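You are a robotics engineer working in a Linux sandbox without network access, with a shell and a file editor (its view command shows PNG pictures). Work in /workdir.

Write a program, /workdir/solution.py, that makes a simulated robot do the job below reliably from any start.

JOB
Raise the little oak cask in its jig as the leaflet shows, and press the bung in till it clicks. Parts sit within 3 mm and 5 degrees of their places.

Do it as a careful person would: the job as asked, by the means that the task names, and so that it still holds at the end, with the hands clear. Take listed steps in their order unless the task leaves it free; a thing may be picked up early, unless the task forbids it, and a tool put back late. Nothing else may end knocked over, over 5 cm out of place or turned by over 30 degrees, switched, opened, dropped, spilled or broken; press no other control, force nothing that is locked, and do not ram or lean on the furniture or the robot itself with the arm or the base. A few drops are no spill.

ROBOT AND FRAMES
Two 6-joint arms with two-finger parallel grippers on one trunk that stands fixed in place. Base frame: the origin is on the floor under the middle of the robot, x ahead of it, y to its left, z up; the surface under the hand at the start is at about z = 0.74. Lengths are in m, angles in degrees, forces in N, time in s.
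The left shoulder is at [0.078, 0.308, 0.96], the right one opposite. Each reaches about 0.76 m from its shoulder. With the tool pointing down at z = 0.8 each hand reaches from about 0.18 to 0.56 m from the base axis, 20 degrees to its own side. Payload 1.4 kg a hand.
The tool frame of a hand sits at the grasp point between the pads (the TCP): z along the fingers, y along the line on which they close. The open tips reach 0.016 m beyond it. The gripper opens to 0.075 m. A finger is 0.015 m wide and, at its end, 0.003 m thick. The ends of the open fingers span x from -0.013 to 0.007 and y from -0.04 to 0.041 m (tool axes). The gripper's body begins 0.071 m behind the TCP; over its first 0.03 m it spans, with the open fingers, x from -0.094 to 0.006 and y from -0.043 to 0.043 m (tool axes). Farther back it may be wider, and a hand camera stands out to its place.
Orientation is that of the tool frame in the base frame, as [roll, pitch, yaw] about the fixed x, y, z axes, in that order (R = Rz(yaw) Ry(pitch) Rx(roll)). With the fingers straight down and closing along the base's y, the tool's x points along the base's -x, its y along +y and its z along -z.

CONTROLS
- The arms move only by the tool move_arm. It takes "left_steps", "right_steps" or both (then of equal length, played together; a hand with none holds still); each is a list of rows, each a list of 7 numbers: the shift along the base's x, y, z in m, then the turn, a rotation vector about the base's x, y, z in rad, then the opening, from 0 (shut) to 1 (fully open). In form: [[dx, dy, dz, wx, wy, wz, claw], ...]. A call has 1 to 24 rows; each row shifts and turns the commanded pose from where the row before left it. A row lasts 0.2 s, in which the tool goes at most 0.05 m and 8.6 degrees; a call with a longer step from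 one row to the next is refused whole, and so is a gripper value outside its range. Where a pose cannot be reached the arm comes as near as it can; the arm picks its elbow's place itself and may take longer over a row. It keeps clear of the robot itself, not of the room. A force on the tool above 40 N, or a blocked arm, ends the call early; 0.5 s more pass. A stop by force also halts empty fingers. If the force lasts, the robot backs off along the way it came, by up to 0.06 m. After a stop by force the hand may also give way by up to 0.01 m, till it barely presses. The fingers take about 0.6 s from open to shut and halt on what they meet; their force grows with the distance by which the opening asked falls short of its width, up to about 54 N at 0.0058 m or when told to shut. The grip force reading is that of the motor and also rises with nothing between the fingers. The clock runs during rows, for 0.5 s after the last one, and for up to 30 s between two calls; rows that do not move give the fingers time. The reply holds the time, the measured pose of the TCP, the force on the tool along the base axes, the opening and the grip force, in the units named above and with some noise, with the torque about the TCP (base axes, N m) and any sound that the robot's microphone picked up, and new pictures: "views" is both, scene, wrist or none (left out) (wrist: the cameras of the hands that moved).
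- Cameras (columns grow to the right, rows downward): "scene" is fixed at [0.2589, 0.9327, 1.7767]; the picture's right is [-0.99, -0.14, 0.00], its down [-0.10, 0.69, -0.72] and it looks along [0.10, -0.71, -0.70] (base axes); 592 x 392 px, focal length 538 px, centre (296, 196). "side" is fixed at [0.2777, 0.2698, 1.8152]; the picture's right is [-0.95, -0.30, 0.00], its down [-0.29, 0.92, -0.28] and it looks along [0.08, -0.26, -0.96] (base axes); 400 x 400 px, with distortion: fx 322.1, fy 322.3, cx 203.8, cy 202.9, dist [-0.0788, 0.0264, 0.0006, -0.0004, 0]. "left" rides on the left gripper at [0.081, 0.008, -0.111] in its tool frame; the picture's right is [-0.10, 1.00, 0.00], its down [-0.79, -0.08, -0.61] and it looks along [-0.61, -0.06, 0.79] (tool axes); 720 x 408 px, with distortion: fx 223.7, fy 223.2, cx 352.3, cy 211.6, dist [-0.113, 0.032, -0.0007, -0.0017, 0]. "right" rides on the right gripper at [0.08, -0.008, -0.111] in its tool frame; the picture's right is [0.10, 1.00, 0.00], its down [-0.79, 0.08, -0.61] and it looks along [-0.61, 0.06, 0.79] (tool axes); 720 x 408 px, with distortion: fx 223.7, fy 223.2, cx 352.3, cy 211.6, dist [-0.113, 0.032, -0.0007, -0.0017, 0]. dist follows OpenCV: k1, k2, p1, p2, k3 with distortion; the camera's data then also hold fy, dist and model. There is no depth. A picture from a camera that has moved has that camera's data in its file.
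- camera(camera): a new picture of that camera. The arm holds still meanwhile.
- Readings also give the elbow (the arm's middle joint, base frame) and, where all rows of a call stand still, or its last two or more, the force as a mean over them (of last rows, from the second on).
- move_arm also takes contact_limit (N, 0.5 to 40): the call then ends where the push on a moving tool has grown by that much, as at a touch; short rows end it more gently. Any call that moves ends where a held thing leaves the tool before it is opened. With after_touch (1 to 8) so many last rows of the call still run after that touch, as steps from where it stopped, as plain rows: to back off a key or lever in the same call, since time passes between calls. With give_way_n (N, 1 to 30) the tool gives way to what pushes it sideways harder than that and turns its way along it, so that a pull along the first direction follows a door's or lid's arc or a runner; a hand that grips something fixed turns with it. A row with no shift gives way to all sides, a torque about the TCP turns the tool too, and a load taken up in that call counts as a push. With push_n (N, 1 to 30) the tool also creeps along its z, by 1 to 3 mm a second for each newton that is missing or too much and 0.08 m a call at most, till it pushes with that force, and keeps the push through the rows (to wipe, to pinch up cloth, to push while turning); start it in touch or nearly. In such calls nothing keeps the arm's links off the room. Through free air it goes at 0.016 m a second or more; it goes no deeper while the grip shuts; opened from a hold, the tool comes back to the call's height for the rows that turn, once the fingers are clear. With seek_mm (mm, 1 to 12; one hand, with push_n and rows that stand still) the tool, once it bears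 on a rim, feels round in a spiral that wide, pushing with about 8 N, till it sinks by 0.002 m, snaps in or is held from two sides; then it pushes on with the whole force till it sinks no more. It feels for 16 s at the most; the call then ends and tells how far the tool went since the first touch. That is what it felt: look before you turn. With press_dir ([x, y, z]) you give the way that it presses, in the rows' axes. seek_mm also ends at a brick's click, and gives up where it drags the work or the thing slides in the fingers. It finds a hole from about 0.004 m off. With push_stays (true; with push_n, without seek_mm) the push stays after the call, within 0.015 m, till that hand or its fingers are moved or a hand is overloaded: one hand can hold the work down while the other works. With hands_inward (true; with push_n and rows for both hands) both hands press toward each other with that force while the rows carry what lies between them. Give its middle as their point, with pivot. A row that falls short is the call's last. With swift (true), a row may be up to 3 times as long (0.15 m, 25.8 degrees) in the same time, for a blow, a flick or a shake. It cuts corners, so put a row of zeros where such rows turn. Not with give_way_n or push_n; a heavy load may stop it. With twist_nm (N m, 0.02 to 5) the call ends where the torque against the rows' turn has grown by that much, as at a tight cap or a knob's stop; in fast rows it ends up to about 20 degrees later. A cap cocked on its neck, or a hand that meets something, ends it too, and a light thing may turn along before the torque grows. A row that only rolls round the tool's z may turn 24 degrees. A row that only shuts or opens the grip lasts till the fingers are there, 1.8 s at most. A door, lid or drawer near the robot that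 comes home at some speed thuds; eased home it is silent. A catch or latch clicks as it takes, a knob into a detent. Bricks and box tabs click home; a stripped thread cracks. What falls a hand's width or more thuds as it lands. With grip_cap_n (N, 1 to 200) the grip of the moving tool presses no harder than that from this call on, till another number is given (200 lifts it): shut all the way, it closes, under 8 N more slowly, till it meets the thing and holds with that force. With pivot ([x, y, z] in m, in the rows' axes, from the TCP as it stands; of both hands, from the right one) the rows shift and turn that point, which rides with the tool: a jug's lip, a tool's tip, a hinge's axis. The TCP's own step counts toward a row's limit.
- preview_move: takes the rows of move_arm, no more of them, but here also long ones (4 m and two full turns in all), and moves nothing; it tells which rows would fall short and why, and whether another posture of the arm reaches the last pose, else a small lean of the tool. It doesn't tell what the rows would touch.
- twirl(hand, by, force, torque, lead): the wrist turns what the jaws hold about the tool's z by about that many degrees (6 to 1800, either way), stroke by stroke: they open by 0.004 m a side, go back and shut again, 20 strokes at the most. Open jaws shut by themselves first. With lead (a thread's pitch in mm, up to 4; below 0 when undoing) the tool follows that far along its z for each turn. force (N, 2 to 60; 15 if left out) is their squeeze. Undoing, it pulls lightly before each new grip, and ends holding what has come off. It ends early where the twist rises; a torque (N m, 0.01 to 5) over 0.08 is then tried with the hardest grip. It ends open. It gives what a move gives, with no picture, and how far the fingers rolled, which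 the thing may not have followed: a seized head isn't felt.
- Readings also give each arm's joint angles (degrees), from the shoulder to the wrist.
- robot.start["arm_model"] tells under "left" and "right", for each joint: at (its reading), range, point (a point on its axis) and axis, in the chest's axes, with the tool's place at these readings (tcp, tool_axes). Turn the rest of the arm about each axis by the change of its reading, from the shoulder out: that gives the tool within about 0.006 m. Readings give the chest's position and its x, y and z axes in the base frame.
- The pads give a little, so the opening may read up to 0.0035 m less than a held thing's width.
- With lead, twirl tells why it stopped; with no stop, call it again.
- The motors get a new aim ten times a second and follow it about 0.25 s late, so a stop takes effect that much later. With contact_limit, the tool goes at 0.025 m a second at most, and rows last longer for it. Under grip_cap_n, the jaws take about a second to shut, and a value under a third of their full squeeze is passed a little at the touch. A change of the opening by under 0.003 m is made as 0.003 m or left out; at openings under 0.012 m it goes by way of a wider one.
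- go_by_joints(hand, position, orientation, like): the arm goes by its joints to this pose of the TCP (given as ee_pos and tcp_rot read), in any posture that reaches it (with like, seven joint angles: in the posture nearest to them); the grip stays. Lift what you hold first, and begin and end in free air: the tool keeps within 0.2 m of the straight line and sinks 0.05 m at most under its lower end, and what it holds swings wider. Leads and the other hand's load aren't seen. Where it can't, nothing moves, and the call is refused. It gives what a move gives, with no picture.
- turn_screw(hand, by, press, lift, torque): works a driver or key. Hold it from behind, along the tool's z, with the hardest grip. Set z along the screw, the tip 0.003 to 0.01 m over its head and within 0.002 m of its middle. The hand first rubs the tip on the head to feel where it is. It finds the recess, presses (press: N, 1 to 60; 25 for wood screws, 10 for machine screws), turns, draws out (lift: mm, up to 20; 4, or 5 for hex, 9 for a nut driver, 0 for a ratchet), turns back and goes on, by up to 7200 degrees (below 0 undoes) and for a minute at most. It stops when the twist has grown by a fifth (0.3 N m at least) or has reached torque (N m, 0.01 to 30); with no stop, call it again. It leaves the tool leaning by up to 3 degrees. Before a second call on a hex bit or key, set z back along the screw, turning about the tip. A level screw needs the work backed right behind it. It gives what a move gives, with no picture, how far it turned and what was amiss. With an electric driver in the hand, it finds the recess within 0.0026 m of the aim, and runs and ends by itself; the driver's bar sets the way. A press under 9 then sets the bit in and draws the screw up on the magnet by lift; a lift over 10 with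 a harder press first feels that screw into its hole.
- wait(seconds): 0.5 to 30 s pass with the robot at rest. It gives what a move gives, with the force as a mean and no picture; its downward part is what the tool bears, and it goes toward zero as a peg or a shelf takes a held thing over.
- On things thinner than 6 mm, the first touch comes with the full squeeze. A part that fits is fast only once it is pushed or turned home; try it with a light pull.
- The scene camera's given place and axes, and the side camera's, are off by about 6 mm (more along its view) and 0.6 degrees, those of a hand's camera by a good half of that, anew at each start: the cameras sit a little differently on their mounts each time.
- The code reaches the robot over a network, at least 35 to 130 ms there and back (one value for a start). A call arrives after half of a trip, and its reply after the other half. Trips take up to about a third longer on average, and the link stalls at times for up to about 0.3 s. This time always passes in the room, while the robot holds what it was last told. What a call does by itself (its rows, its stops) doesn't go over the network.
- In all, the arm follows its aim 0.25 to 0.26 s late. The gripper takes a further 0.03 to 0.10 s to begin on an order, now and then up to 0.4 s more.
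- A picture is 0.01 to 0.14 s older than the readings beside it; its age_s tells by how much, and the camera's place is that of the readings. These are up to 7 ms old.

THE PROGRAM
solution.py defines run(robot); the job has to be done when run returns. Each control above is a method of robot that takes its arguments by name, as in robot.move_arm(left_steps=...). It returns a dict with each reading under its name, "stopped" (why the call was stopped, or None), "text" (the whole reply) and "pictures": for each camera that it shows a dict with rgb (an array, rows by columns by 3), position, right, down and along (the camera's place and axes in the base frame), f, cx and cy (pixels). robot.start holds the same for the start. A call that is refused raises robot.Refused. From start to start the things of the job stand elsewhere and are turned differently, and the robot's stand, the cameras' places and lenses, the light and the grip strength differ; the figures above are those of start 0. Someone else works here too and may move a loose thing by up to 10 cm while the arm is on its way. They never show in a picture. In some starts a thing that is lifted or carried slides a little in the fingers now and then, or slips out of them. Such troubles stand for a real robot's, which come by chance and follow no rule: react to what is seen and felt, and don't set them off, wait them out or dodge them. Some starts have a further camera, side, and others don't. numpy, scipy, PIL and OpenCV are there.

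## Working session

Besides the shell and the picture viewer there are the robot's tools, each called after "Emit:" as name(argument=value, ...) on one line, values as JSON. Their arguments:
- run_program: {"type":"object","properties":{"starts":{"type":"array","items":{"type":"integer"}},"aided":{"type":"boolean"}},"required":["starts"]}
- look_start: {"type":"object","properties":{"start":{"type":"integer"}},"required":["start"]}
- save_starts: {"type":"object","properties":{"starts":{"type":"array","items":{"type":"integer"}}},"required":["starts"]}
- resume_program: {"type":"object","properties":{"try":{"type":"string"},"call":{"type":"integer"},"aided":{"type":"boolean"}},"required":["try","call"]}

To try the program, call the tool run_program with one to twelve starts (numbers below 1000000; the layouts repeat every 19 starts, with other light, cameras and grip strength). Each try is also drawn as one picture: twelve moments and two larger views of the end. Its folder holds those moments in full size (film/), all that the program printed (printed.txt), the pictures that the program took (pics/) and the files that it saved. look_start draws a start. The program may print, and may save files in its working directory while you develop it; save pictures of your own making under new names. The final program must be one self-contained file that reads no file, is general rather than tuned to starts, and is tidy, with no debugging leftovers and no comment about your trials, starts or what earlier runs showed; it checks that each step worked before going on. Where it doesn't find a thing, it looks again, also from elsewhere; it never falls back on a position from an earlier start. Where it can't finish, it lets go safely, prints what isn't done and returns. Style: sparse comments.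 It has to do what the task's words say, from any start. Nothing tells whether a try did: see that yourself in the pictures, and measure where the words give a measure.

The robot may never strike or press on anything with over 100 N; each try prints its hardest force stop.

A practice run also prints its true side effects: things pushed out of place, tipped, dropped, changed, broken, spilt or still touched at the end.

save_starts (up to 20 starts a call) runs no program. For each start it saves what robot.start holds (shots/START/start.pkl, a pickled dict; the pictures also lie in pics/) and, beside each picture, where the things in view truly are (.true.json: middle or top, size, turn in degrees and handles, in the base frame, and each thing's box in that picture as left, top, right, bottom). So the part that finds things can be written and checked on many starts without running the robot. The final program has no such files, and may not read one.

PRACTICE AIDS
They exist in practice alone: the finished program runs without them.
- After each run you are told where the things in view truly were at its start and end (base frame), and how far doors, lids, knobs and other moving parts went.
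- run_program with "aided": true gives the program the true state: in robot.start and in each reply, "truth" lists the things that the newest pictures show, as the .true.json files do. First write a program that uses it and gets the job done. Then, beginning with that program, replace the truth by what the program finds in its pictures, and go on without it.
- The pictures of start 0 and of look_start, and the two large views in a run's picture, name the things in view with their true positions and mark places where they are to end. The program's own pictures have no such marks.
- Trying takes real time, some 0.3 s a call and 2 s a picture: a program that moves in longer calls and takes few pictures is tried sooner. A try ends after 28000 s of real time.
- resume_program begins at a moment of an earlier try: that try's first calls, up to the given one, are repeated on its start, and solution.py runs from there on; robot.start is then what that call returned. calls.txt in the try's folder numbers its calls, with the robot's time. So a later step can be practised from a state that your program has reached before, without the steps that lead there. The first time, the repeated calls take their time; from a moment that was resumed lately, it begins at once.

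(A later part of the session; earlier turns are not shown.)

```bash
cd /workdir; for s in 0 1 2 8 9; do echo "=== $s"; sed -n '/STEP 2/,$p' runs/022_start$s/notes.txt | cut -c1-200 | head -42; grep VARIANT runs/022_start$s/notes.txt; done
```

```text
=== 0
45 STEP 2 ('bung',) 35
45 plan 0.0004104 right bung [ 485.5 -468.7] lean 25 [  -0.   -0. -110.]
55 grip bung [1.5 0.  0.1 0.  0.2 0. ] 0.026
57 held bung 0.9624 57 0.026 [   0.1   -3.6   38.3 -113.9  114.2   24.2]
58 way [0.] [0. 0. 0.] [0. 0. 0.] [0. 0. 0.] [62.5 60.4 57.9]
61 held bung 0.994 56 0.026 [  -0.    -4.2   38.9 -113.7  114.5   23.9]
65 stair 20 [ 0.1  0.4 -1.7  0.1 -0.1 -0.9] 0.8193
82 stair 10 [-0.3 -0.   2.1 -0.2 -0.5  0. ] 0.9569
86 let go bung 0.8344 55 [ 0.   0.4  5.4  1.4  0.3 -0. ]
86 STEP 3 ('bung',) 46
86 touch right 0.008944 25
98 bung [-0.1  0.4 11.1  4.4  0.9 -0.2]
100 press 5 [1.2, 0.0, 8.7] [538.6 -48.1 820.1] [28.2 54.3 61.  40.8 90.2 -5.4] 0 
101 press 7.5 [-3.2, -0.9, 10.8] [534.9 -49.9 818.7] [28.2 54.4 60.9 41.8 90.2 -5.5] 0 
102 press 10 [-2.5, -0.9, 11.6] [533.6 -49.9 818. ] [28.3 54.5 61.  42.  90.2 -5.5] 0 
103 press 12.5 [-3.4, -2.0, 14.6] [532.8 -50.6 817.1] [28.3 54.6 60.9 42.3 90.1 -5.5] 0 
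104 press 15 [-1.2, -0.5, 17.2] [532.1 -51.  816.4] [28.3 54.7 60.9 42.5 90.1 -5.5] 0 
105 press 17.5 [-3.5, -1.0, 19.4] [531.5 -50.5 816.1] [28.4 55.2 59.9 43.4 90.1 -5.5] 0 
106 press 20 [-1.6, -2.0, 22.2] [530.2 -51.3 813.9] [28.3 55.6 59.5 44.  90.  -5.5] 0 
107 press 22.5 [0.2, 0.0, 26.0] [529.1 -51.1 812.7] [28.4 55.9 59.2 44.4 90.1 -5.5] 0 
108 press 25 [-1.3, -0.5, 25.7] [527.3 -51.8 807.7] [28.4 56.5 59.2 44.6 90.  -5.5] 0 
109 setback stopped in row 1 (right hand): the arm was blocked (hand on something outside); the commanded pose is now the measured one
109 touch right 0.008902 25
112 regained bung 0.4755 0.603 [-2.5 -1.1 -1.7  3.9 -7.4  0. ]
120 bung [-0.5 -1.2  6.9 12.4  0.  -0.1]
122 press 5 [-1.6, -1.2, 8.8] [533.3 -49.7 816.6] [28.4 51.4 68.  35.2 90.1 -6.1] 0 
123 press 7.5 [-2.2, -0.7, 11.9] [532.2 -50.4 814.9] [28.4 51.6 68.  35.4 90.  -6.1] 0 
124 press 10 [-2.2, -1.1, 14.0] [530.9 -50.7 813.4] [28.4 51.8 67.9 35.7 90.1 -6.1] 0 
125 press 12.5 [-2.9, -2.0, 17.9] [529.5 -51.1 811.7] [28.4 52.2 67.3 36.5 90.1 -6.1] 0 
126 press 15 [0.0, 0.3, 20.4] [529.  -51.6 810.4] [28.4 52.8 66.4 37.5 90.1 -6.1] 0 
127 press 17.5 [-2.7, -1.6, 23.1] [527.4 -52.2 808.3] [28.4 53.3 65.8 38.4 90.1 -6.1] 0 
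128 press 20 [-2.4, -1.3, 25.8] [525.4 -52.4 803.4] [28.5 54.4 64.6 39.6 90.1 -6.1] 0 
129 setback stopped in row 3 (right hand): the arm was blocked (hand on something outside); the commanded pose is now the measured one
129 touch right 0.008942 25
142 bung [-0.4  0.6  7.2 11.9 -1.4 -0. ]
144 press 5 [-1.6, -0.5, 12.2] [537.2 -46.2 817.7] [28.5 51.9 67.  34.9 89.9 -5.6] 0 
145 press 7.5 [-0.6, 0.3, 11.7] [536.  -46.5 816.5] [28.5 52.  67.  35.1 89.8 -5.6] 0 
146 press 10 [-1.8, -1.1, 14.7] [534.9 -46.9 815.1] [28.5 52.1 67.  35.3 89.8 -5.6] 0 
147 press 12.5 [-1.9, -0.9, 17.3] [533.3 -47.3 813.9] [28.6 52.3 66.8 35.8 89.8 -5.6] 0 
148 press 15 [-2.6, -2.3, 22.4] [532.2 -47.3 812.5] [28.6 52.9 65.9 36.9 89.7 -5.6] 0 
149 press 17.5 [-2.5, -1.1, 23.6] [530.5 -48.  810. ] [28.6 53.4 65.3 37.8 89.7 -5.6] 0 
150 press 20 [-0.2, -0.3, 25.9] [529.1 -48.  806.6] [28.7 54.  64.9 38.2 89.6 -5.6] 0 
0 VARIANT 1
=== 1
63 STEP 2 ('bung',) 45
63 plan 0.0008241 right bung [ 502.8 -460.6] lean 25 [  -0.   -0. -100.]
75 grip bung [ 0.2  0.   0.4  0.  -0.4  0. ] 0.0262
77 held bung 0.995 54 0.0262 [   0.1   -4.6   37.5 -114.5  115.    23.3]
78 way [0.] [  0.   0. 180.] [  0.   0. 180.] [  0.   0. 180.] [62.  59.9 57.3]
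81 held bung 0.9876 52 0.0262 [   0.2   -5.3   38.1 -114.4  115.1   23.5]
83 stair 20 [ 0.3  0.4  1.1  0.   0.3 -0.2] 0.9215
100 stair 10 [-0.2  2.8  0.3 -0.3  0.3  0.4] 0.8664
104 let go bung 0.9027 54 [ 0.1  1.   5.4 -2.3  0.1 -0. ]
104 STEP 3 ('bung',) 60
104 touch right 0.008812 25
116 bung [   0.2   -1.6   10.9   -0.1    2.7 -179.8]
118 press 5 [-1.5, -0.5, 5.4] [538.5 -49.8 823.8] [27.9 53.7 62.2 37.8 89.4 -1.6] 0 
119 press 7.5 [-0.6, -0.7, 7.5] [535.3 -51.2 819.2] [27.9 54.  62.6 38.1 89.4 -1.6] 0 
120 press 10 [2.4, 1.1, 14.6] [534.5 -51.2 818. ] [27.9 54.1 62.7 38.1 89.4 -1.6] 0 
121 press 12.5 [0.0, -0.6, 14.2] [533.4 -52.2 817. ] [27.9 54.1 62.7 38.3 89.3 -1.6] 0 
122 press 15 [1.8, 1.4, 17.9] [532.5 -52.3 815.8] [28.  54.2 62.8 38.4 89.3 -1.6] 0 
123 press 17.5 [-1.2, -1.7, 20.0] [531.8 -53.1 814.6] [27.9 54.4 62.7 38.7 89.3 -1.6] 0 
124 press 20 [-1.7, -0.3, 22.0] [530.1 -54.1 812.3] [27.9 54.4 63.  38.7 89.3 -1.6] 0 
125 press 22.5 [2.2, 1.0, 24.8] [529.5 -54.2 811.4] [27.9 54.7 62.7 39.1 89.3 -1.6] 0 
126 setback stopped in row 3 (right hand): the arm was blocked (hand on something outside); the commanded pose is now the measured one
126 touch right 0.008822 25
129 regained bung 0.4856 0.8889 [ 0.1 -0.6 -2.   4.9 -9.5  0.3]
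142 bung [  -0.    -1.5    5.9   -3.   -12.4 -178.8]
144 press 5 [-3.8, -1.7, 10.2] [531.8 -51.  819.6] [28.  52.2 66.3 35.2 89.1 -1.7] 0 
145 press 7.5 [-4.0, -1.2, 12.4] [531.1 -51.  818.4] [28.  52.4 66.1 35.5 89.1 -1.7] 0 
146 press 10 [-2.2, -0.8, 14.0] [530.5 -51.  817.4] [28.  52.6 65.8 35.8 89.  -1.7] 0 
147 press 12.5 [-2.9, -1.9, 18.1] [529.4 -51.2 816.4] [28.1 52.9 65.5 36.4 89.1 -1.7] 0 
148 press 15 [-1.9, -1.1, 20.7] [528.2 -51.5 815.1] [28.1 53.4 64.7 37.4 89.  -1.7] 0 
149 press 17.5 [-3.2, -1.2, 23.5] [526.7 -52.  812.8] [28.1 53.9 64.1 38.2 89.  -1.7] 0 
150 press 20 [-1.9, -1.4, 25.9] [525.3 -52.9 807.8] [28.1 54.9 63.2 39.1 89.  -1.7] 0 
151 setback stopped in row 3 (right hand): the arm was blocked (hand on something outside); the commanded pose is now the measured one
151 touch right 0.008924 25
159 bung [   0.4   -0.4    6.6    0.7  -14.1 -178.8]
161 press 5 [-1.7, -2.2, 10.7] [533.5 -52.7 819.5] [28.1 52.6 65.6 35.8 89.9 -2.1] 0 
162 press 7.5 [-3.3, -1.4, 12.5] [532.9 -52.9 818.5] [28.1 52.8 65.4 36.1 89.9 -2.1] 0 
163 press 10 [-2.1, -1.0, 16.1] [532.3 -53.1 817.6] [28.1 52.9 65.3 36.3 89.9 -2.1] 0 
164 press 12.5 [-1.1, -0.4, 18.2] [531.4 -53.4 816.5] [28.1 53.  65.3 36.4 89.9 -2.1] 0 
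165 press 15 [-2.0, -1.4, 21.1] [530.5 -53.9 815.3] [28.1 53.3 64.8 37.1 89.9 -2.1] 0 
166 press 17.5 [-2.4, -1.3, 23.9] [528.7 -54.6 812.6] [28.1 53.9 64.1 38.  89.8 -2.1] 0 
167 press 20 [-1.8, -1.0, 25.7] [527.  -55.3 807.3] [28.1 54.8 63.5 38.7 89.8 -2.1] 0 
168 setback stopped in row 3 (right hand): the arm was blocked (hand on something outside); the commanded pose is now the measured one
0 VARIANT 1
=== 2
44 STEP 2 ('bung',) 30
44 plan 0.2004 right bung [ 482.6 -407.8] lean 45 [  0.   0. -40.]
54 grip bung [ 1.3  0.   0.8 -0.   0.3  0. ] 0.0262
56 held bung 0.9222 65 0.0262 [  0.1  -5.2  36.3 -99.7 100.   42.8]
57 way [0.] [  0.   0. 180.] [  0.   0. 180.] [  0.   0. 180.] [102.  101.1  99.9]
60 held bung 0.8841 61 0.0262 [ -0.1  -5.8  36.7 -99.6  99.3  42.5]
65 stair 20 [-0.3 -0.4 -0.2  0.4 -0.1  0.8] 0.7725
82 stair 10 [-0.2  1.6  2.2  0.6  0.4  0.3] 0.7416
86 let go bung 0.8709 59 [-0.2  0.8  5.9  3.   0.2  0. ]
86 STEP 3 ('bung',) 51
86 touch right 0.008849 25
89 regained head 0.6152 0.912 [-0.2 -0.3  2.1  0.4 -0.8  0.2]
94 bung [  0.6  -1.6   9.9   0.4   0.6 179.8]
96 press 5 [-1.4, -0.7, 5.8] [533.9 -47.9 822.7] [28.2 51.9 65.5 35.6 89.4 -3.5] 0 
97 press 7.5 [1.6, -0.8, 8.7] [532.  -48.7 820.5] [28.2 52.  65.7 35.8 89.3 -3.5] 0 
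98 press 10 [2.2, 0.0, 11.0] [530.9 -49.3 818.7] [28.2 52.1 65.8 35.9 89.3 -3.5] 0 
99 press 12.5 [-2.5, -2.2, 13.0] [529.2 -50.3 816.8] [28.3 52.3 65.9 36.2 89.5 -3.5] 0 
100 press 15 [1.8, 0.5, 19.0] [528.3 -50.4 814.9] [28.4 52.4 66.1 36.  89.7 -3.5] 0 
101 press 17.5 [0.6, 0.7, 18.9] [526.9 -51.  813.2] [28.4 52.4 66.4 36.  89.7 -3.5] 0 
102 press 20 [0.4, 0.6, 21.6] [525.6 -52.1 811. ] [28.4 52.5 66.7 36.  89.7 -3.5] 0 
103 press 22.5 [0.5, 0.1, 24.3] [525.3 -52.5 809.4] [28.4 52.7 66.7 36.  89.7 -3.5] 0 
104 setback stopped in row 3 (right hand): the arm was blocked (hand on something outside); the commanded pose is now the measured one
104 touch right 0.008879 25
125 bung [  0.5  -1.    5.1  -1.5  11.7 179.6]
127 press 5 [-3.0, -2.1, 9.3] [533.6 -48.4 819.1] [28.4 51.9 66.5 34.6 89.5 -3.8] 0 
128 press 7.5 [-2.0, -1.8, 12.4] [533.1 -48.7 818. ] [28.4 52.1 66.3 34.8 89.4 -3.8] 0 
129 press 10 [-2.5, -1.3, 15.6] [532.5 -49.  816.8] [28.4 52.3 66.1 35.1 89.4 -3.8] 0 
130 press 12.5 [-2.2, -2.1, 17.7] [531.6 -48.3 815.9] [28.5 52.7 65.6 35.7 89.4 -3.8] 0 
131 press 15 [-2.8, -2.0, 20.5] [530.3 -48.3 814.7] [28.5 53.1 64.9 36.5 89.4 -3.8] 0 
132 press 17.5 [-3.3, -2.1, 24.0] [529.  -48.8 812.4] [28.6 54.1 63.3 38.3 89.3 -3.8] 0 
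133 press 20 [0.0, -1.0, 25.5] [528.2 -48.8 809.8] [28.6 55.2 61.7 39.8 89.2 -3.8] 0 
134 setback stopped in row 3 (right hand): the arm was blocked (hand on something outside); the commanded pose is now the measured one
134 touch right 0.008808 25
145 bung [   0.6   -1.5    5.3    0.8  -15.7 -179.2]
147 press 5 [-4.1, -2.3, 13.6] [532.6 -49.2 818.7] [28.4 51.3 67.8 33.6 89.7 -3.5] 0 
148 press 7.5 [-2.2, -1.5, 13.3] [531.7 -49.4 817.7] [28.4 51.4 67.7 33.8 89.7 -3.5] 0 
149 press 10 [-2.5, -2.1, 13.6] [530.5 -49.2 816.3] [28.5 51.8 67.3 34.4 89.6 -3.4] 0 
150 press 12.5 [0.0, -0.7, 15.5] [529.7 -49.2 815.6] [28.5 52.1 66.7 35.1 89.6 -3.4] 0 
151 press 15 [-1.7, -1.6, 19.6] [528.7 -49.1 814.4] [28.6 52.6 65.9 36.  89.6 -3.4] 0 
152 press 17.5 [-3.0, -1.7, 24.8] [526.8 -49.9 811.7] [28.6 53.4 64.8 37.4 89.5 -3.4] 0 
153 press 20 [-1.1, -1.5, 24.4] [525.  -50.5 806.6] [28.6 54.7 63.3 38.9 89.5 -3.4] 0 
154 setback stopped in row 3 (right hand): the arm was blocked (hand on something outside); the commanded pose is now the measured one
0 VARIANT 1
=== 8
55 STEP 2 ('bung',) 45
55 plan 0.0004745 right bung [ 512.9 -482.2] lean 25 [  -0.   -0. -110.]
69 grip bung [ 0.7  0.   0.4 -0.  -0.5 -0. ] 0.0261
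71 held bung 0.9636 61 0.0261 [   0.1   -4.5   38.  -113.9  113.5   23. ]
72 way [0.] [  -0.   -0. -170.] [  -0.   -0. -170.] [  -0.   -0. -170.] [65.4 63.5 61.2]
75 held bung 0.9891 51 0.0261 [   0.1   -4.7   38.4 -113.9  113.6   22.5]
87 stair 20 [ 0.9  0.  -0.5 -0.2 -0.1  0. ] 0.9093
104 stair 10 [-0.1  1.8  0.7 -1.2  0.2  0.1] 0.9045
105 press 5 [-1.0, -0.2, 4.2] [533.4 -58.5 815.9] [27.  54.5 61.6 40.4 87.2 -3.6] 0.0267 
106 press 7.5 [0.7, 0.7, 7.8] [533.2 -58.5 813.9] [27.  54.7 61.6 40.2 87.1 -3.6] 0.0267 
107 press 10 [-0.1, -0.4, 10.4] [532.1 -59.3 809.5] [27.1 54.9 62.2 39.7 87.2 -3.6] 0.0267 
108 press 12.5 [0.6, 1.7, 12.1] [531.8 -59.  806.7] [27.1 55.1 62.6 39.2 87.1 -3.6] 0.0267 
109 press 15 [-1.0, -0.7, 15.7] [531.1 -58.8 803.1] [27.2 55.4 62.8 38.8 87.1 -3.6] 0.0267 
110 press 17.5 [-1.9, -0.4, 17.9] [530.8 -58.6 799.4] [27.2 56.  62.4 39.  87.1 -3.6] 0.0267 
111 press 20 [0.6, -1.1, 20.8] [529.1 -59.5 793.7] [27.2 56.8 62.2 39.2 87.1 -3.6] 0.027 snap
113 regained bung 0.1718 0.9259 [-7.3  0.1 -3.3 -0.4 -4.7 -0. ]
113 pressed [   1.7   -6.1   -3.     1.5   -3.4 -169.6]
117 let go bung 0.9146 50 [-0.   0.2 -0.6 -0.5 -0.1  0. ]
117 STEP 3 ('bung',) 60
119 examined bung 0.9637 39 [ 0.1 -0.9 -0.7] 0.439
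119 STEP 4 () 61
0 VARIANT 0
=== 9
52 STEP 2 ('bung',) 40
52 plan 0.0002549 right bung [ 492.6 -461.1] lean 25 [  -0.   -0. -110.]
64 grip bung [ 0.8  0.   0.2 -0.   0.   0. ] 0.0262
66 held bung 0.9374 62 0.0262 [   0.1   -4.4   38.7 -113.5  114.5   24.7]
67 way [0.] [  0.   0. 180.] [  0.   0. 180.] [  0.   0. 180.] [66.3 64.5 62.2]
70 held bung 0.957 55 0.0262 [   0.1   -5.2   39.4 -113.4  114.5   24.8]
72 stair 20 [-0.   0.2 -0.6 -0.  -0.1 -0.1] 0.9354
89 stair 10 [ 0.   1.5  1.  -0.  -0.2 -0.1] 0.9434
93 let go bung 0.8822 59 [ 0.   0.2  5.6  0.3 -0.1 -0. ]
93 STEP 3 ('bung',) 49
93 touch right 0.008934 25
107 bung [   0.1   -1.1   11.3   -0.3   -2.  -179.7]
109 press 5 [0.7, -0.1, 7.6] [543.6 -48.5 821.8] [28.6 52.  65.7 34.7 89.9 -5. ] 0 
110 press 7.5 [-0.3, -0.1, 9.4] [541.8 -48.8 818.1] [28.6 52.3 65.8 34.9 89.8 -4.9] 0 
111 press 10 [0.7, -0.4, 11.8] [541.2 -48.3 817. ] [28.7 52.5 65.8 34.9 89.8 -4.9] 0 
112 press 12.5 [-0.7, -0.9, 13.3] [540.2 -48.8 815.8] [28.7 52.6 65.8 35.1 89.8 -4.9] 0 
113 press 15 [1.7, 0.6, 19.3] [539.3 -49.7 814.3] [28.7 52.6 66.  35.  89.8 -4.9] 0 
114 press 17.5 [0.4, -0.3, 19.6] [538.7 -50.4 813.1] [28.6 52.7 66.1 35.1 89.8 -4.9] 0 
115 press 20 [-1.4, 0.1, 22.3] [537.2 -51.4 811. ] [28.6 52.8 66.2 35.3 89.7 -4.9] 0 
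116 press 22.5 [-0.8, 0.0, 24.1] [536.7 -51.6 809.4] [28.6 53.  66.2 35.3 89.7 -4.9] 0 
117 setback stopped in row 3 (right hand): the arm was blocked (hand on something outside); the commanded pose is now the measured one
117 touch right 0.008934 25
120 regained bung 0.425 0.9487 [ 0.3 -0.1 -3.1  3.4 -7.   0.7]
138 bung [   0.4   -1.     6.     1.3  -12.3 -179.1]
140 press 5 [-3.1, -2.0, 9.4] [539.6 -52.  818.5] [28.6 51.8 67.  34.6 90.  -5.4] 0 
141 press 7.5 [-3.2, -1.9, 13.6] [538.7 -51.8 817.1] [28.6 52.2 66.4 35.2 90.  -5.3] 0 
142 press 10 [-2.6, -2.0, 15.6] [538.5 -52.7 816. ] [28.6 52.3 66.3 35.4 89.9 -5.4] 0 
143 press 12.5 [-2.6, -2.8, 19.1] [537.8 -53.  814.7] [28.7 52.7 66.  35.9 90.  -5.3] 0 
144 press 15 [-1.4, -0.9, 21.8] [537.3 -53.3 813.6] [28.7 53.2 65.1 36.8 90.  -5.3] 0 
145 press 17.5 [-2.6, -1.6, 23.8] [535.7 -54.2 811.4] [28.6 53.8 64.2 37.9 90.  -5.3] 0 
146 press 20 [-1.2, -1.1, 24.9] [534.3 -54.2 807.2] [28.7 55.  62.8 39.3 90.  -5.3] 0 
147 setback stopped in row 3 (right hand): the arm was blocked (hand on something outside); the commanded pose is now the measured one
147 touch right 0.008857 25
157 bung [   0.4   -0.6    6.3    2.4  -12.9 -179.4]
159 press 5 [-4.1, -2.6, 9.8] [539.1 -50.6 818.5] [28.7 51.7 67.3 34.3 90.  -4.9] 0 
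160 press 7.5 [-2.2, -1.1, 12.6] [538.9 -50.5 817.6] [28.7 51.8 67.2 34.3 89.9 -4.9] 0 
161 press 10 [-4.2, -2.9, 15.5] [538.1 -50.7 816.3] [28.7 52.1 66.8 34.8 89.9 -4.9] 0 
162 press 12.5 [-3.4, -1.6, 18.4] [537.5 -51.1 815. ] [28.8 52.4 66.5 35.2 89.9 -4.9] 0 
163 press 15 [-2.9, -1.5, 21.0] [537.  -51.3 813.9] [28.8 53.1 65.4 36.4 89.9 -4.9] 0 
164 press 17.5 [-3.8, -0.8, 23.7] [535.8 -52.5 811.8] [28.7 53.7 64.4 37.6 89.8 -4.9] 0 
165 press 20 [-2.6, -2.4, 25.5] [534.2 -53.6 807. ] [28.7 55.  63.  39.1 89.8 -4.9] 0 
166 setback stopped in row 3 (right hand): the arm was blocked (hand on something outside); the commanded pose is now the measured one
0 VARIANT 1
```

```bash
cd /workdir && for s in 4 6 10; do echo "=== $s"; sed -n '/STEP 2/,$p' runs/022_start$s/notes.txt | cut -c1-200 | head -48; grep VARIANT runs/022_start$s/notes.txt; done; cat see.py
```

```text
=== 4
50 STEP 2 ('bung',) 32
50 plan 0.01487 right bung [ 628.2 -429.5] lean 30 [ -0.  -0. -90.]
67 grip bung [-0.1  0.   0.9 -0.  -0.5  0. ] 0.0263
69 held bung 0.9609 60 0.0263 [   0.1   -6.1   37.8 -111.1  111.2   28.2]
70 way [0.] [0. 0. 0.] [0. 0. 0.] [0. 0. 0.] [73.6 72.  70. ]
73 held bung 0.9666 59 0.0263 [   0.2   -6.5   38.3 -111.3  111.8   27.8]
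78 stair 20 [ 0.3 -0.6 -1.  -0.1 -0.3 -0.3] 0.8695
95 stair 10 [ 0.9  1.5  1.1 -0.1 -0.7 -0.2] 0.8987
96 press 5 [-0.1, 0.5, 4.7] [536.4 -54.7 814.8] [26.9 50.  72.1 30.2 87.5 -0.1] 0.0268 
97 press 7.5 [-0.9, -0.6, 8.3] [533.9 -56.  809.9] [26.9 50.2 72.7 29.9 87.6 -0.2] 0.0268 
98 press 10 [2.0, 1.6, 13.3] [532.4 -56.6 806.4] [27.  50.3 73.3 29.4 87.6 -0.2] 0.0268 
99 press 12.5 [1.8, 0.8, 14.9] [531.2 -57.5 804.1] [27.  50.4 73.6 29.3 87.7 -0.2] 0.0268 
100 press 15 [2.3, 0.3, 15.5] [530.2 -58.  801.3] [27.  50.5 74.1 28.9 87.7 -0.2] 0.0269 
101 press 17.5 [0.0, -0.1, 19.6] [528.7 -58.7 799.2] [26.9 50.6 74.3 28.9 87.7 -0.2] 0.0268 
102 setback stopped in row 3 (right hand): the arm was blocked; the commanded pose is now the measured one
103 way [0.] [0. 0. 0.] [0. 0. 0.] [0. 0. 0.] [72.7 71.  69. ]
105 regained bung 0.2063 0.6886 [ -7.7   0.2  -2.3  -0.5 -10.4  -0. ]
105 held bung 0.6886 58 0.0269 [   0.4   -5.9   34.2 -117.1  118.    17.2]
107 regained head 0.1971 0.969 [-8.6 -5.2 11.5 -7.1  9.3  0.5]
107 setback a pose was out of reach
108 way [inf] [0. 0. 0.] [0. 0. 0.] [0. 0. 0.] [nan nan nan]
108 setback a pose was out of reach
109 way [inf] [0. 0. 0.] [0. 0. 0.] [0. 0. 0.] [nan nan nan]
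109 setback a pose was out of reach
110 way [inf] [0. 0. 0.] [0. 0. 0.] [0. 0. 0.] [nan nan nan]
110 setback a pose was out of reach
110 FAIL Failed('too many setbacks') [('attempt', 1695)]
0 VARIANT 0
=== 6
76 STEP 2 ('bung',) 41
76 plan 0.1272 right bung [ 499.4 -444.8] lean 40 [  0.   0. 140.]
88 grip bung [-0.7 -0.   0.5  0.   0.5 -0. ] 0.0262
90 held bung 0.8545 59 0.0262 [ -0.4   6.7  36.  104.  103.5 -38.2]
91 way [0.] [0. 0. 0.] [0. 0. 0.] [0. 0. 0.] [93.9 92.8 91.5]
94 held bung 0.9167 52 0.0262 [ -0.4   6.8  36.2 104.5 104.  -38. ]
101 stair 20 [ 0.4  0.1  0.3 -1.2 -0.2  0.1] 0.8597
118 stair 10 [ 0.3 -3.3  1.1 -1.5  0.7  0.1] 0.9216
119 press 5 [-0.4, -0.6, 5.7] [530.5 -55.8 813.5] [28.2 41.6 92.2  5.4 89.2 -1.2] 0.0269 
120 press 7.5 [1.1, 0.3, 7.7] [529.3 -56.7 808.8] [28.1 42.1 92.2  5.4 89.2 -1.2] 0.0269 
121 press 10 [1.9, 0.6, 10.9] [528.3 -57.3 807. ] [27.9 42.2 92.4  5.4 89.1 -1.2] 0.0269 
122 press 12.5 [1.2, 2.0, 12.6] [527.1 -58.  805.2] [27.9 42.3 92.6  5.3 89.1 -1.2] 0.0269 
123 setback stopped in row 3 (right hand): the arm was blocked; the commanded pose is now the measured one
124 way [0.] [0. 0. 0.] [0. 0. 0.] [0. 0. 0.] [91.  89.9 88.4]
126 held bung 0.6879 54 0.0267 [ -0.3   6.   36.8 105.2 106.  -35.8]
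129 regained head 0.1432 0.9147 [-6.3 -1.8  8.8  4.1 -3.7  1.6]
131 regained head 0.423 0.9035 [-1.5  0.5 10.3  6.1 -8.6 -0.3]
131 stair 20 [  0.3  -3.  -14.7  10.3   0.6   0.6] 0.7221
132 regained head 0.5751 0.905 [-0.6 -0.2  2.   1.1 -1.2 -0.4]
134 regained head 0.2723 0.8842 [ -0.8  -1.    6.4   5.5 -10.1  -1. ]
136 regained head 0.2979 0.9508 [ -0.9  -1.2   6.6   4.9 -10.   -1.5]
136 stair 10 [ 0.4 -3.5 -4.5  7.7 -1.4  1.1] 0.9086
137 setback stopped in row 4 (right hand): the force on the tool passed its limit at 40 N (the readings are from after the stop); the commanded pose is now the measured one
138 way [0.] [0. 0. 0.] [0. 0. 0.] [0. 0. 0.] [132.6 135.  137.1]
140 regained bung 0.153 0.6934 [-10.4  -0.6   4.6   0.9 -21.8  -0.3]
140 held bung 0.6934 51 0.0265 [ -0.5   2.6  38.4 118.3 120.7 -13.2]
152 stair 20 [ 1.1  2.5  2.9 -2.9 -0.1 -0. ] 0.7029
163 stair 10 [ 0.5  0.8  1.5 -3.2 -0.4 -0.5] 0.8788
164 press 5 [0.7, -0.1, 2.7] [498.7 -73.3 810. ] [27.1 40.7 90.4 18.2 87.1 -0. ] 0.0265 
165 press 7.5 [-1.8, -0.9, 8.4] [490.5 -77.5 801.2] [27.2 41.5 90.5 19.8 87.2 -0. ] 0.027 
166 press 10 [0.7, 0.5, 11.3] [487.6 -79.4 798.6] [27.1 41.7 90.6 20.4 87.2  0. ] 0.0265 
167 press 12.5 [0.2, 1.0, 14.6] [486.8 -80.2 797.5] [27.1 41.8 90.6 20.6 87.2 -0. ] 0.0265 
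168 press 15 [0.9, 1.1, 16.7] [486.5 -80.5 796.6] [27.1 41.9 90.6 20.6 87.2 -0. ] 0.0265 
169 press 17.5 [0.9, 0.6, 19.5] [484.3 -80.9 794.3] [27.2 42.  90.9 20.6 87.2  0. ] 0.0265 
170 press 20 [0.1, -0.7, 23.9] [484.1 -80.6 792.6] [27.2 42.3 90.8 20.6 87.3  0. ] 0.0265 
171 press 22.5 [1.3, 1.8, 24.2] [482.9 -81.4 787.4] [27.2 43.  90.8 20.4 87.4  0. ] 0.0265 
172 press 25 [0.9, 1.5, 27.5] [483.3 -81.7 784.4] [27.3 43.4 90.8 20.  87.5 -0.2] 0.0265 
174 regained bung 0.2529 0.4576 [-1.3  0.2 -2.  -0.3 -1.5 -0.1]
174 regained head 0.3492 0.536 [ 0.8  0.5 -8.8 -7.2 11.1 -0.6]
174 pressed [  0.9  38.   -9.1 -13.2  -1.4   0.4]
178 let go bung 0.1032 38 [-0.1 -0.2  1.4  0.7 -0.9 -0.1]
178 STEP 3 ('bung',) 71
178 touch right 0.008787 25
191 bung [-0.6  1.9  8.3 -2.3 -0.3 -1.4]
193 press 5 [-1.4, -0.5, 1.2] [516.9 -63.3 801.7] [28.1 53.4 66.9 38.  89.5 -1.1] 0 
194 press 7.5 [2.0, 2.1, 9.4] [514.4 -63.8 796.4] [28.1 54.  66.9 38.2 89.5 -1.1] 0 
195 press 10 [2.2, 0.6, 14.4] [513.2 -63.7 795.1] [28.2 54.  67.2 38.  89.4 -1. ] 0 
196 press 12.5 [0.3, -0.4, 15.5] [512.5 -63.9 794.2] [28.2 54.1 67.1 38.2 89.4 -1. ] 0 
0 VARIANT 0
=== 10
77 STEP 2 ('bung',) 78
77 plan 0.607 right bung [ 520.7 -421.7] lean 45 [  0.   0. -20.]
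87 grip bung [ 0.7  0.   1.3 -0.   0.2 -0. ] 0.0261
89 held bung 0.7307 60 0.0261 [ -0.6  -6.5  35.6 -99.8  98.9  43.1]
90 way [0.] [  -0.   -0. -170.] [  -0.   -0. -170.] [  -0.   -0. -170.] [98.2 97.4 96.3]
93 held bung 0.8221 62 0.0261 [  -0.8   -6.9   35.7 -100.1   98.4   42.6]
97 stair 20 [-0.2 -0.4  0.3 -0.2 -0.1  0. ] 0.7616
114 stair 10 [ 0.4  1.2  2.1 -0.2  0.2  0.4] 0.7742
115 press 5 [0.3, 1.0, 5.8] [537.7 -60.3 814.7] [25.6 41.7 97.2 -4.5 85.1 -2.9] 0.0267 
116 press 7.5 [-1.2, -1.1, 8.3] [536.4 -61.2 810.2] [25.6 42.2 97.2 -4.4 85.1 -3. ] 0.0267 
117 setback stopped in row 3 (right hand): the arm was blocked; the commanded pose is now the measured one
118 way [0.] [  -0.   -0. -170.] [  -0.   -0. -170.] [  -0.   -0. -170.] [98.1 97.2 96.1]
120 held bung 0.6048 57 0.0267 [ -1.2  -6.7  35.5 -99.4  98.4  42.7]
123 regained head 0.04884 0.9142 [-5.4 -4.4  6.5 -0.5 -5.8 -0.4]
125 regained head 0.2874 0.9327 [-2.4  1.9  8.5  5.1 -7.7  1.5]
125 stair 20 [  0.4   1.2 -12.7  -9.6  -0.6  -0.7] 0.6397
126 regained head 0.6421 0.9207 [-0.5 -0.4  1.5  0.5 -1.3  0.1]
128 regained head 0.2958 0.9106 [-0.4 -0.1  4.2  2.6 -7.8  0.9]
130 regained head 0.3545 0.9375 [-0.7 -1.1  5.1  2.1 -7.7 -0.5]
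130 stair 10 [ 0.4  1.5 -2.3 -5.3  1.8  0.8] 0.696
131 press 5 [2.0, 1.7, 4.6] [505.9 -70.2 820.9] [ 27.   36.6 126.2 -49.1  86.6  -5.2] 0.0267 
132 setback stopped in row 3 (right hand): the arm was blocked; the commanded pose is now the measured one
133 way [0.] [  -0.   -0. -160.] [  -0.   -0. -160.] [  -0.   -0. -160.] [129.2 131.4 133.3]
135 held bung 0.6986 61 0.0267 [ -1.3  -7.4  35.  -99.5  99.8  41.7]
147 stair 20 [-0.6 -3.3 -0.3  1.8 -1.2 -0.1] 0.7917
150 regained head 0.1759 0.6555 [ -0.3  -2.  -10.9  -4.7  14.2   0.4]
152 stair 10 [-0.1  0.9  1.9  1.1 -0.6  0.1] 0.6527
153 press 5 [-1.1, -1.0, 7.6] [531.1 -64.9 815.7] [ 23.9  41.4  96.2  -0.   77.  -12.4] 0.0267 
154 press 7.5 [-1.9, -0.6, 9.9] [530.5 -65.2 814.6] [ 23.9  41.5  96.2   0.1  77.1 -12.5] 0.0267 
155 press 10 [-1.5, -0.9, 12.8] [529.3 -65.8 812.9] [ 23.8  41.6  96.2   0.4  77.1 -12.5] 0.0267 
156 setback stopped in row 3 (right hand): the arm was blocked; the commanded pose is now the measured one
157 way [0.] [  0.   0. 180.] [  0.   0. 180.] [  0.   0. 180.] [96.  95.1 93.8]
159 held bung 0.6264 60 0.0267 [  -1.2   -7.9   34.5 -101.9  102.6   39.3]
161 regained head 0.2752 0.9064 [-1.3  0.7  8.5  5.2 -7.7 -0.5]
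163 regained head 0.3092 0.9315 [ -1.9  -0.4  10.4   7.  -10.4   0.3]
165 regained head 0.337 0.7786 [ -3.8  -1.1  12.9   8.2 -12.8   0.7]
165 stair 20 [  0.1  -0.8 -10.2 -13.4  -2.8  -0.6] 0.5862
166 regained bung 0.6024 0.8225 [-0.4  0.1  1.2 -0.3 -4.2  0.4]
166 regained head 0.4788 0.958 [-1.9 -0.4  3.6  2.8 -3.   0.1]
168 regained head 0.2114 0.9359 [ -4.1  -0.    5.3   8.9 -10.6   1.7]
170 stair 10 [ 1.6 -6.   4.4  3.5  1.   0.2] 0.8732
171 press 5 [0.7, 1.3, 3.6] [477.8 -90.6 809.8] [ 23.5  42.1 138.6 -76.3  83.3   9.5] 0.0267 
172 setback stopped in row 3 (right hand): the arm was blocked (hand on something outside); the commanded pose is now the measured one
173 way [0.] [  0.   0. 170.] [  0.   0. 170.] [  0.   0. 170.] [133.8 136.8 139.7]
175 held bung 0.8391 61 0.0267 [  -1.2   -6.5   36.  -107.3  106.6   33.2]
188 stair 20 [ 1.2 -6.   0.7  3.4  2.6  0.9] 0.9475
199 regained head 0.1466 0.4774 [ 0.5  0.6 -4.2 -6.9  6.  -1.7]
199 stair 10 [ 3.1 -3.3  4.6 10.8  7.4  1.8] 0.8814
0 VARIANT 0
# see.py run calls [focus kind[:dz] | -] [f] [cols] [nodraw]
from zv import *
class Un(pickle.Unpickler):
    robot=None
    def find_class(s,m,n): return globals()[n] if n in globals() and m.split('.')[0] not in('numpy','builtins','scipy') else super().find_class(m,n)
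    def persistent_load(s,k): return None if k in('robot','reply') else MESH[k]
def folder(r): return glob.glob(f'runs/{r}*')[0]
def state(r,k): return Un(open(f'{folder(r)}/state{k}.pkl','rb')).load()[1]
def shots(r):
    S,L,N=pickle.load(open(folder(r)+'/log.pkl','rb'));return {s[0]:s for s in S if len(s[5])>1},L,N
def picture(r,n,h,S):
    fs=sorted(glob.glob(f'{folder(r)}/pics/*_{h}.png'));fs=[f for f in fs if '/000_' not in f];ns=[k for k in S if S[k][1]==h];return pic(fs[len(fs)-len(ns)+ns.index(n)])
def bodies(s):
    th=[]
    for k,T,*_ in s[5]: th.append(Still(MESH[k],T));th[-1].kind=k
    f=Still(hand_mesh(s[4]),s[3]);f.kind='fingers';return th+[f]
if __name__=='__main__':
    a=sys.argv+[None]*5;r=a[1];S,L,N=shots(r);ims=[];cols=int(a[5] or 3)
    for n in eval('['+a[2]+']'):
        n=max(k for k in S if k<=n);s=S[n];p=picture(r,n,s[1],S);th=bodies(s)
        if a[3] in(None,'-'):
            sc=Scene(Lens(p),s[2],[(t.mesh,t.T) for t in th])
            for i,t in enumerate(th): t.points=sc.outline(i)
            im=overlay(p,th[:-1],1.0)
        else:
            k,_,d=a[3].partition(':');T=s[3] if k=='tool' else next(t[1] for t in s[5] if t[4]) if k=='held' else min((t[1] for t in s[5] if t[0].startswith(k)),key=lambda T:norm((T-s[3])[:3,3]))
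            d=eval(d or '0');im=zoomed(p,s[2],th,apply(T,np.array(d if np.ndim(d) else (0,0,d))*MM),float(a[4] or 700),draw=not a[6])
        cv2.putText(im,str(n),(4,16),0,.6,(0,255,0),2);ims.append(im)
    grid(ims,cols)
```

View /workdir/runs/022_start9/film.png

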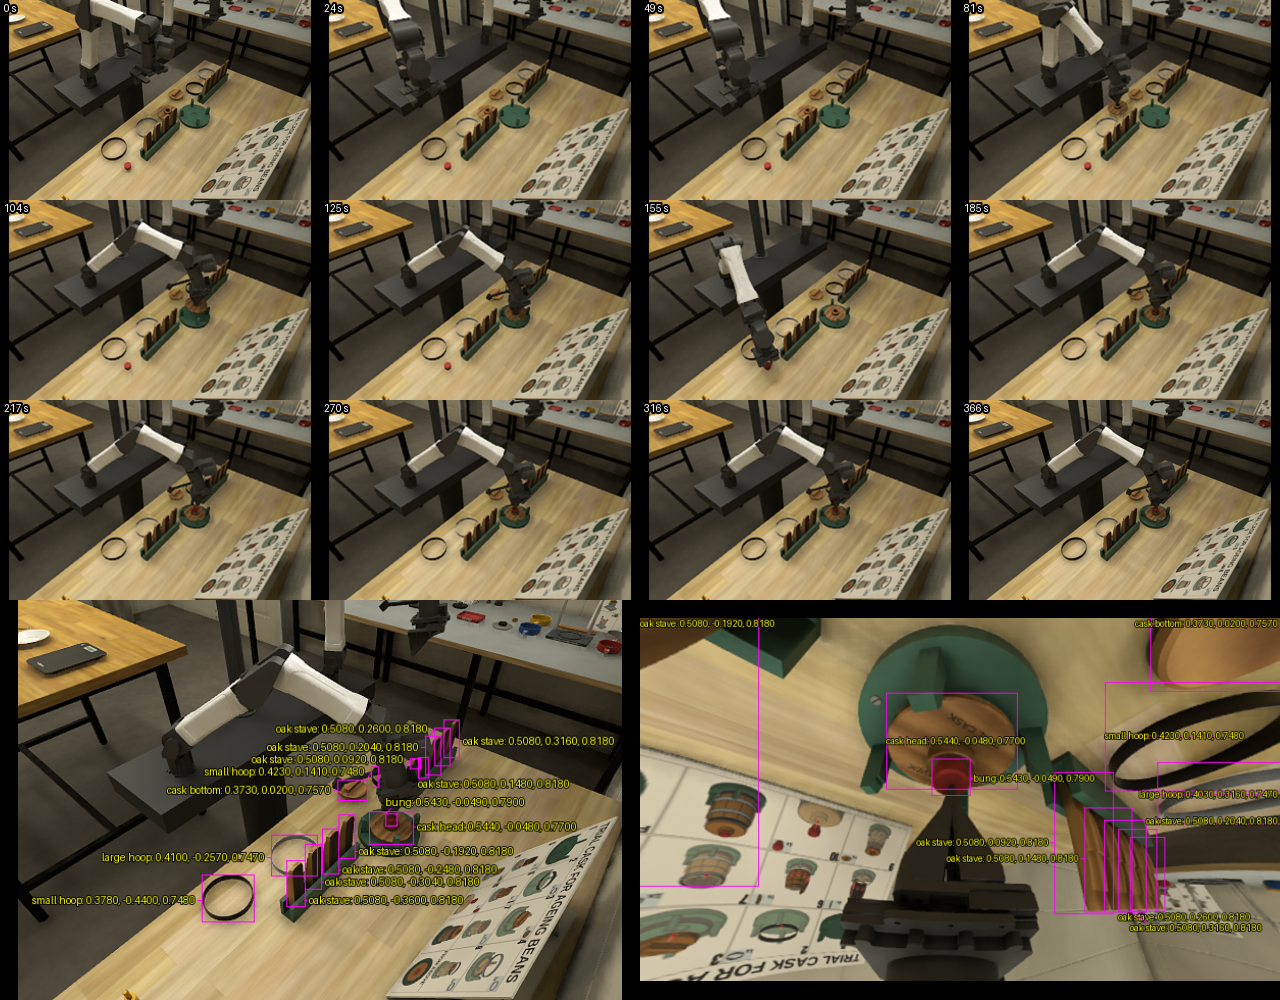

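```bash
cd /workdir && export OMP_NUM_THREADS=1 && python3 see.py 022_start9 70,89,93,107,120,138 bung:10 1100 3
```

```text
(no output)
```

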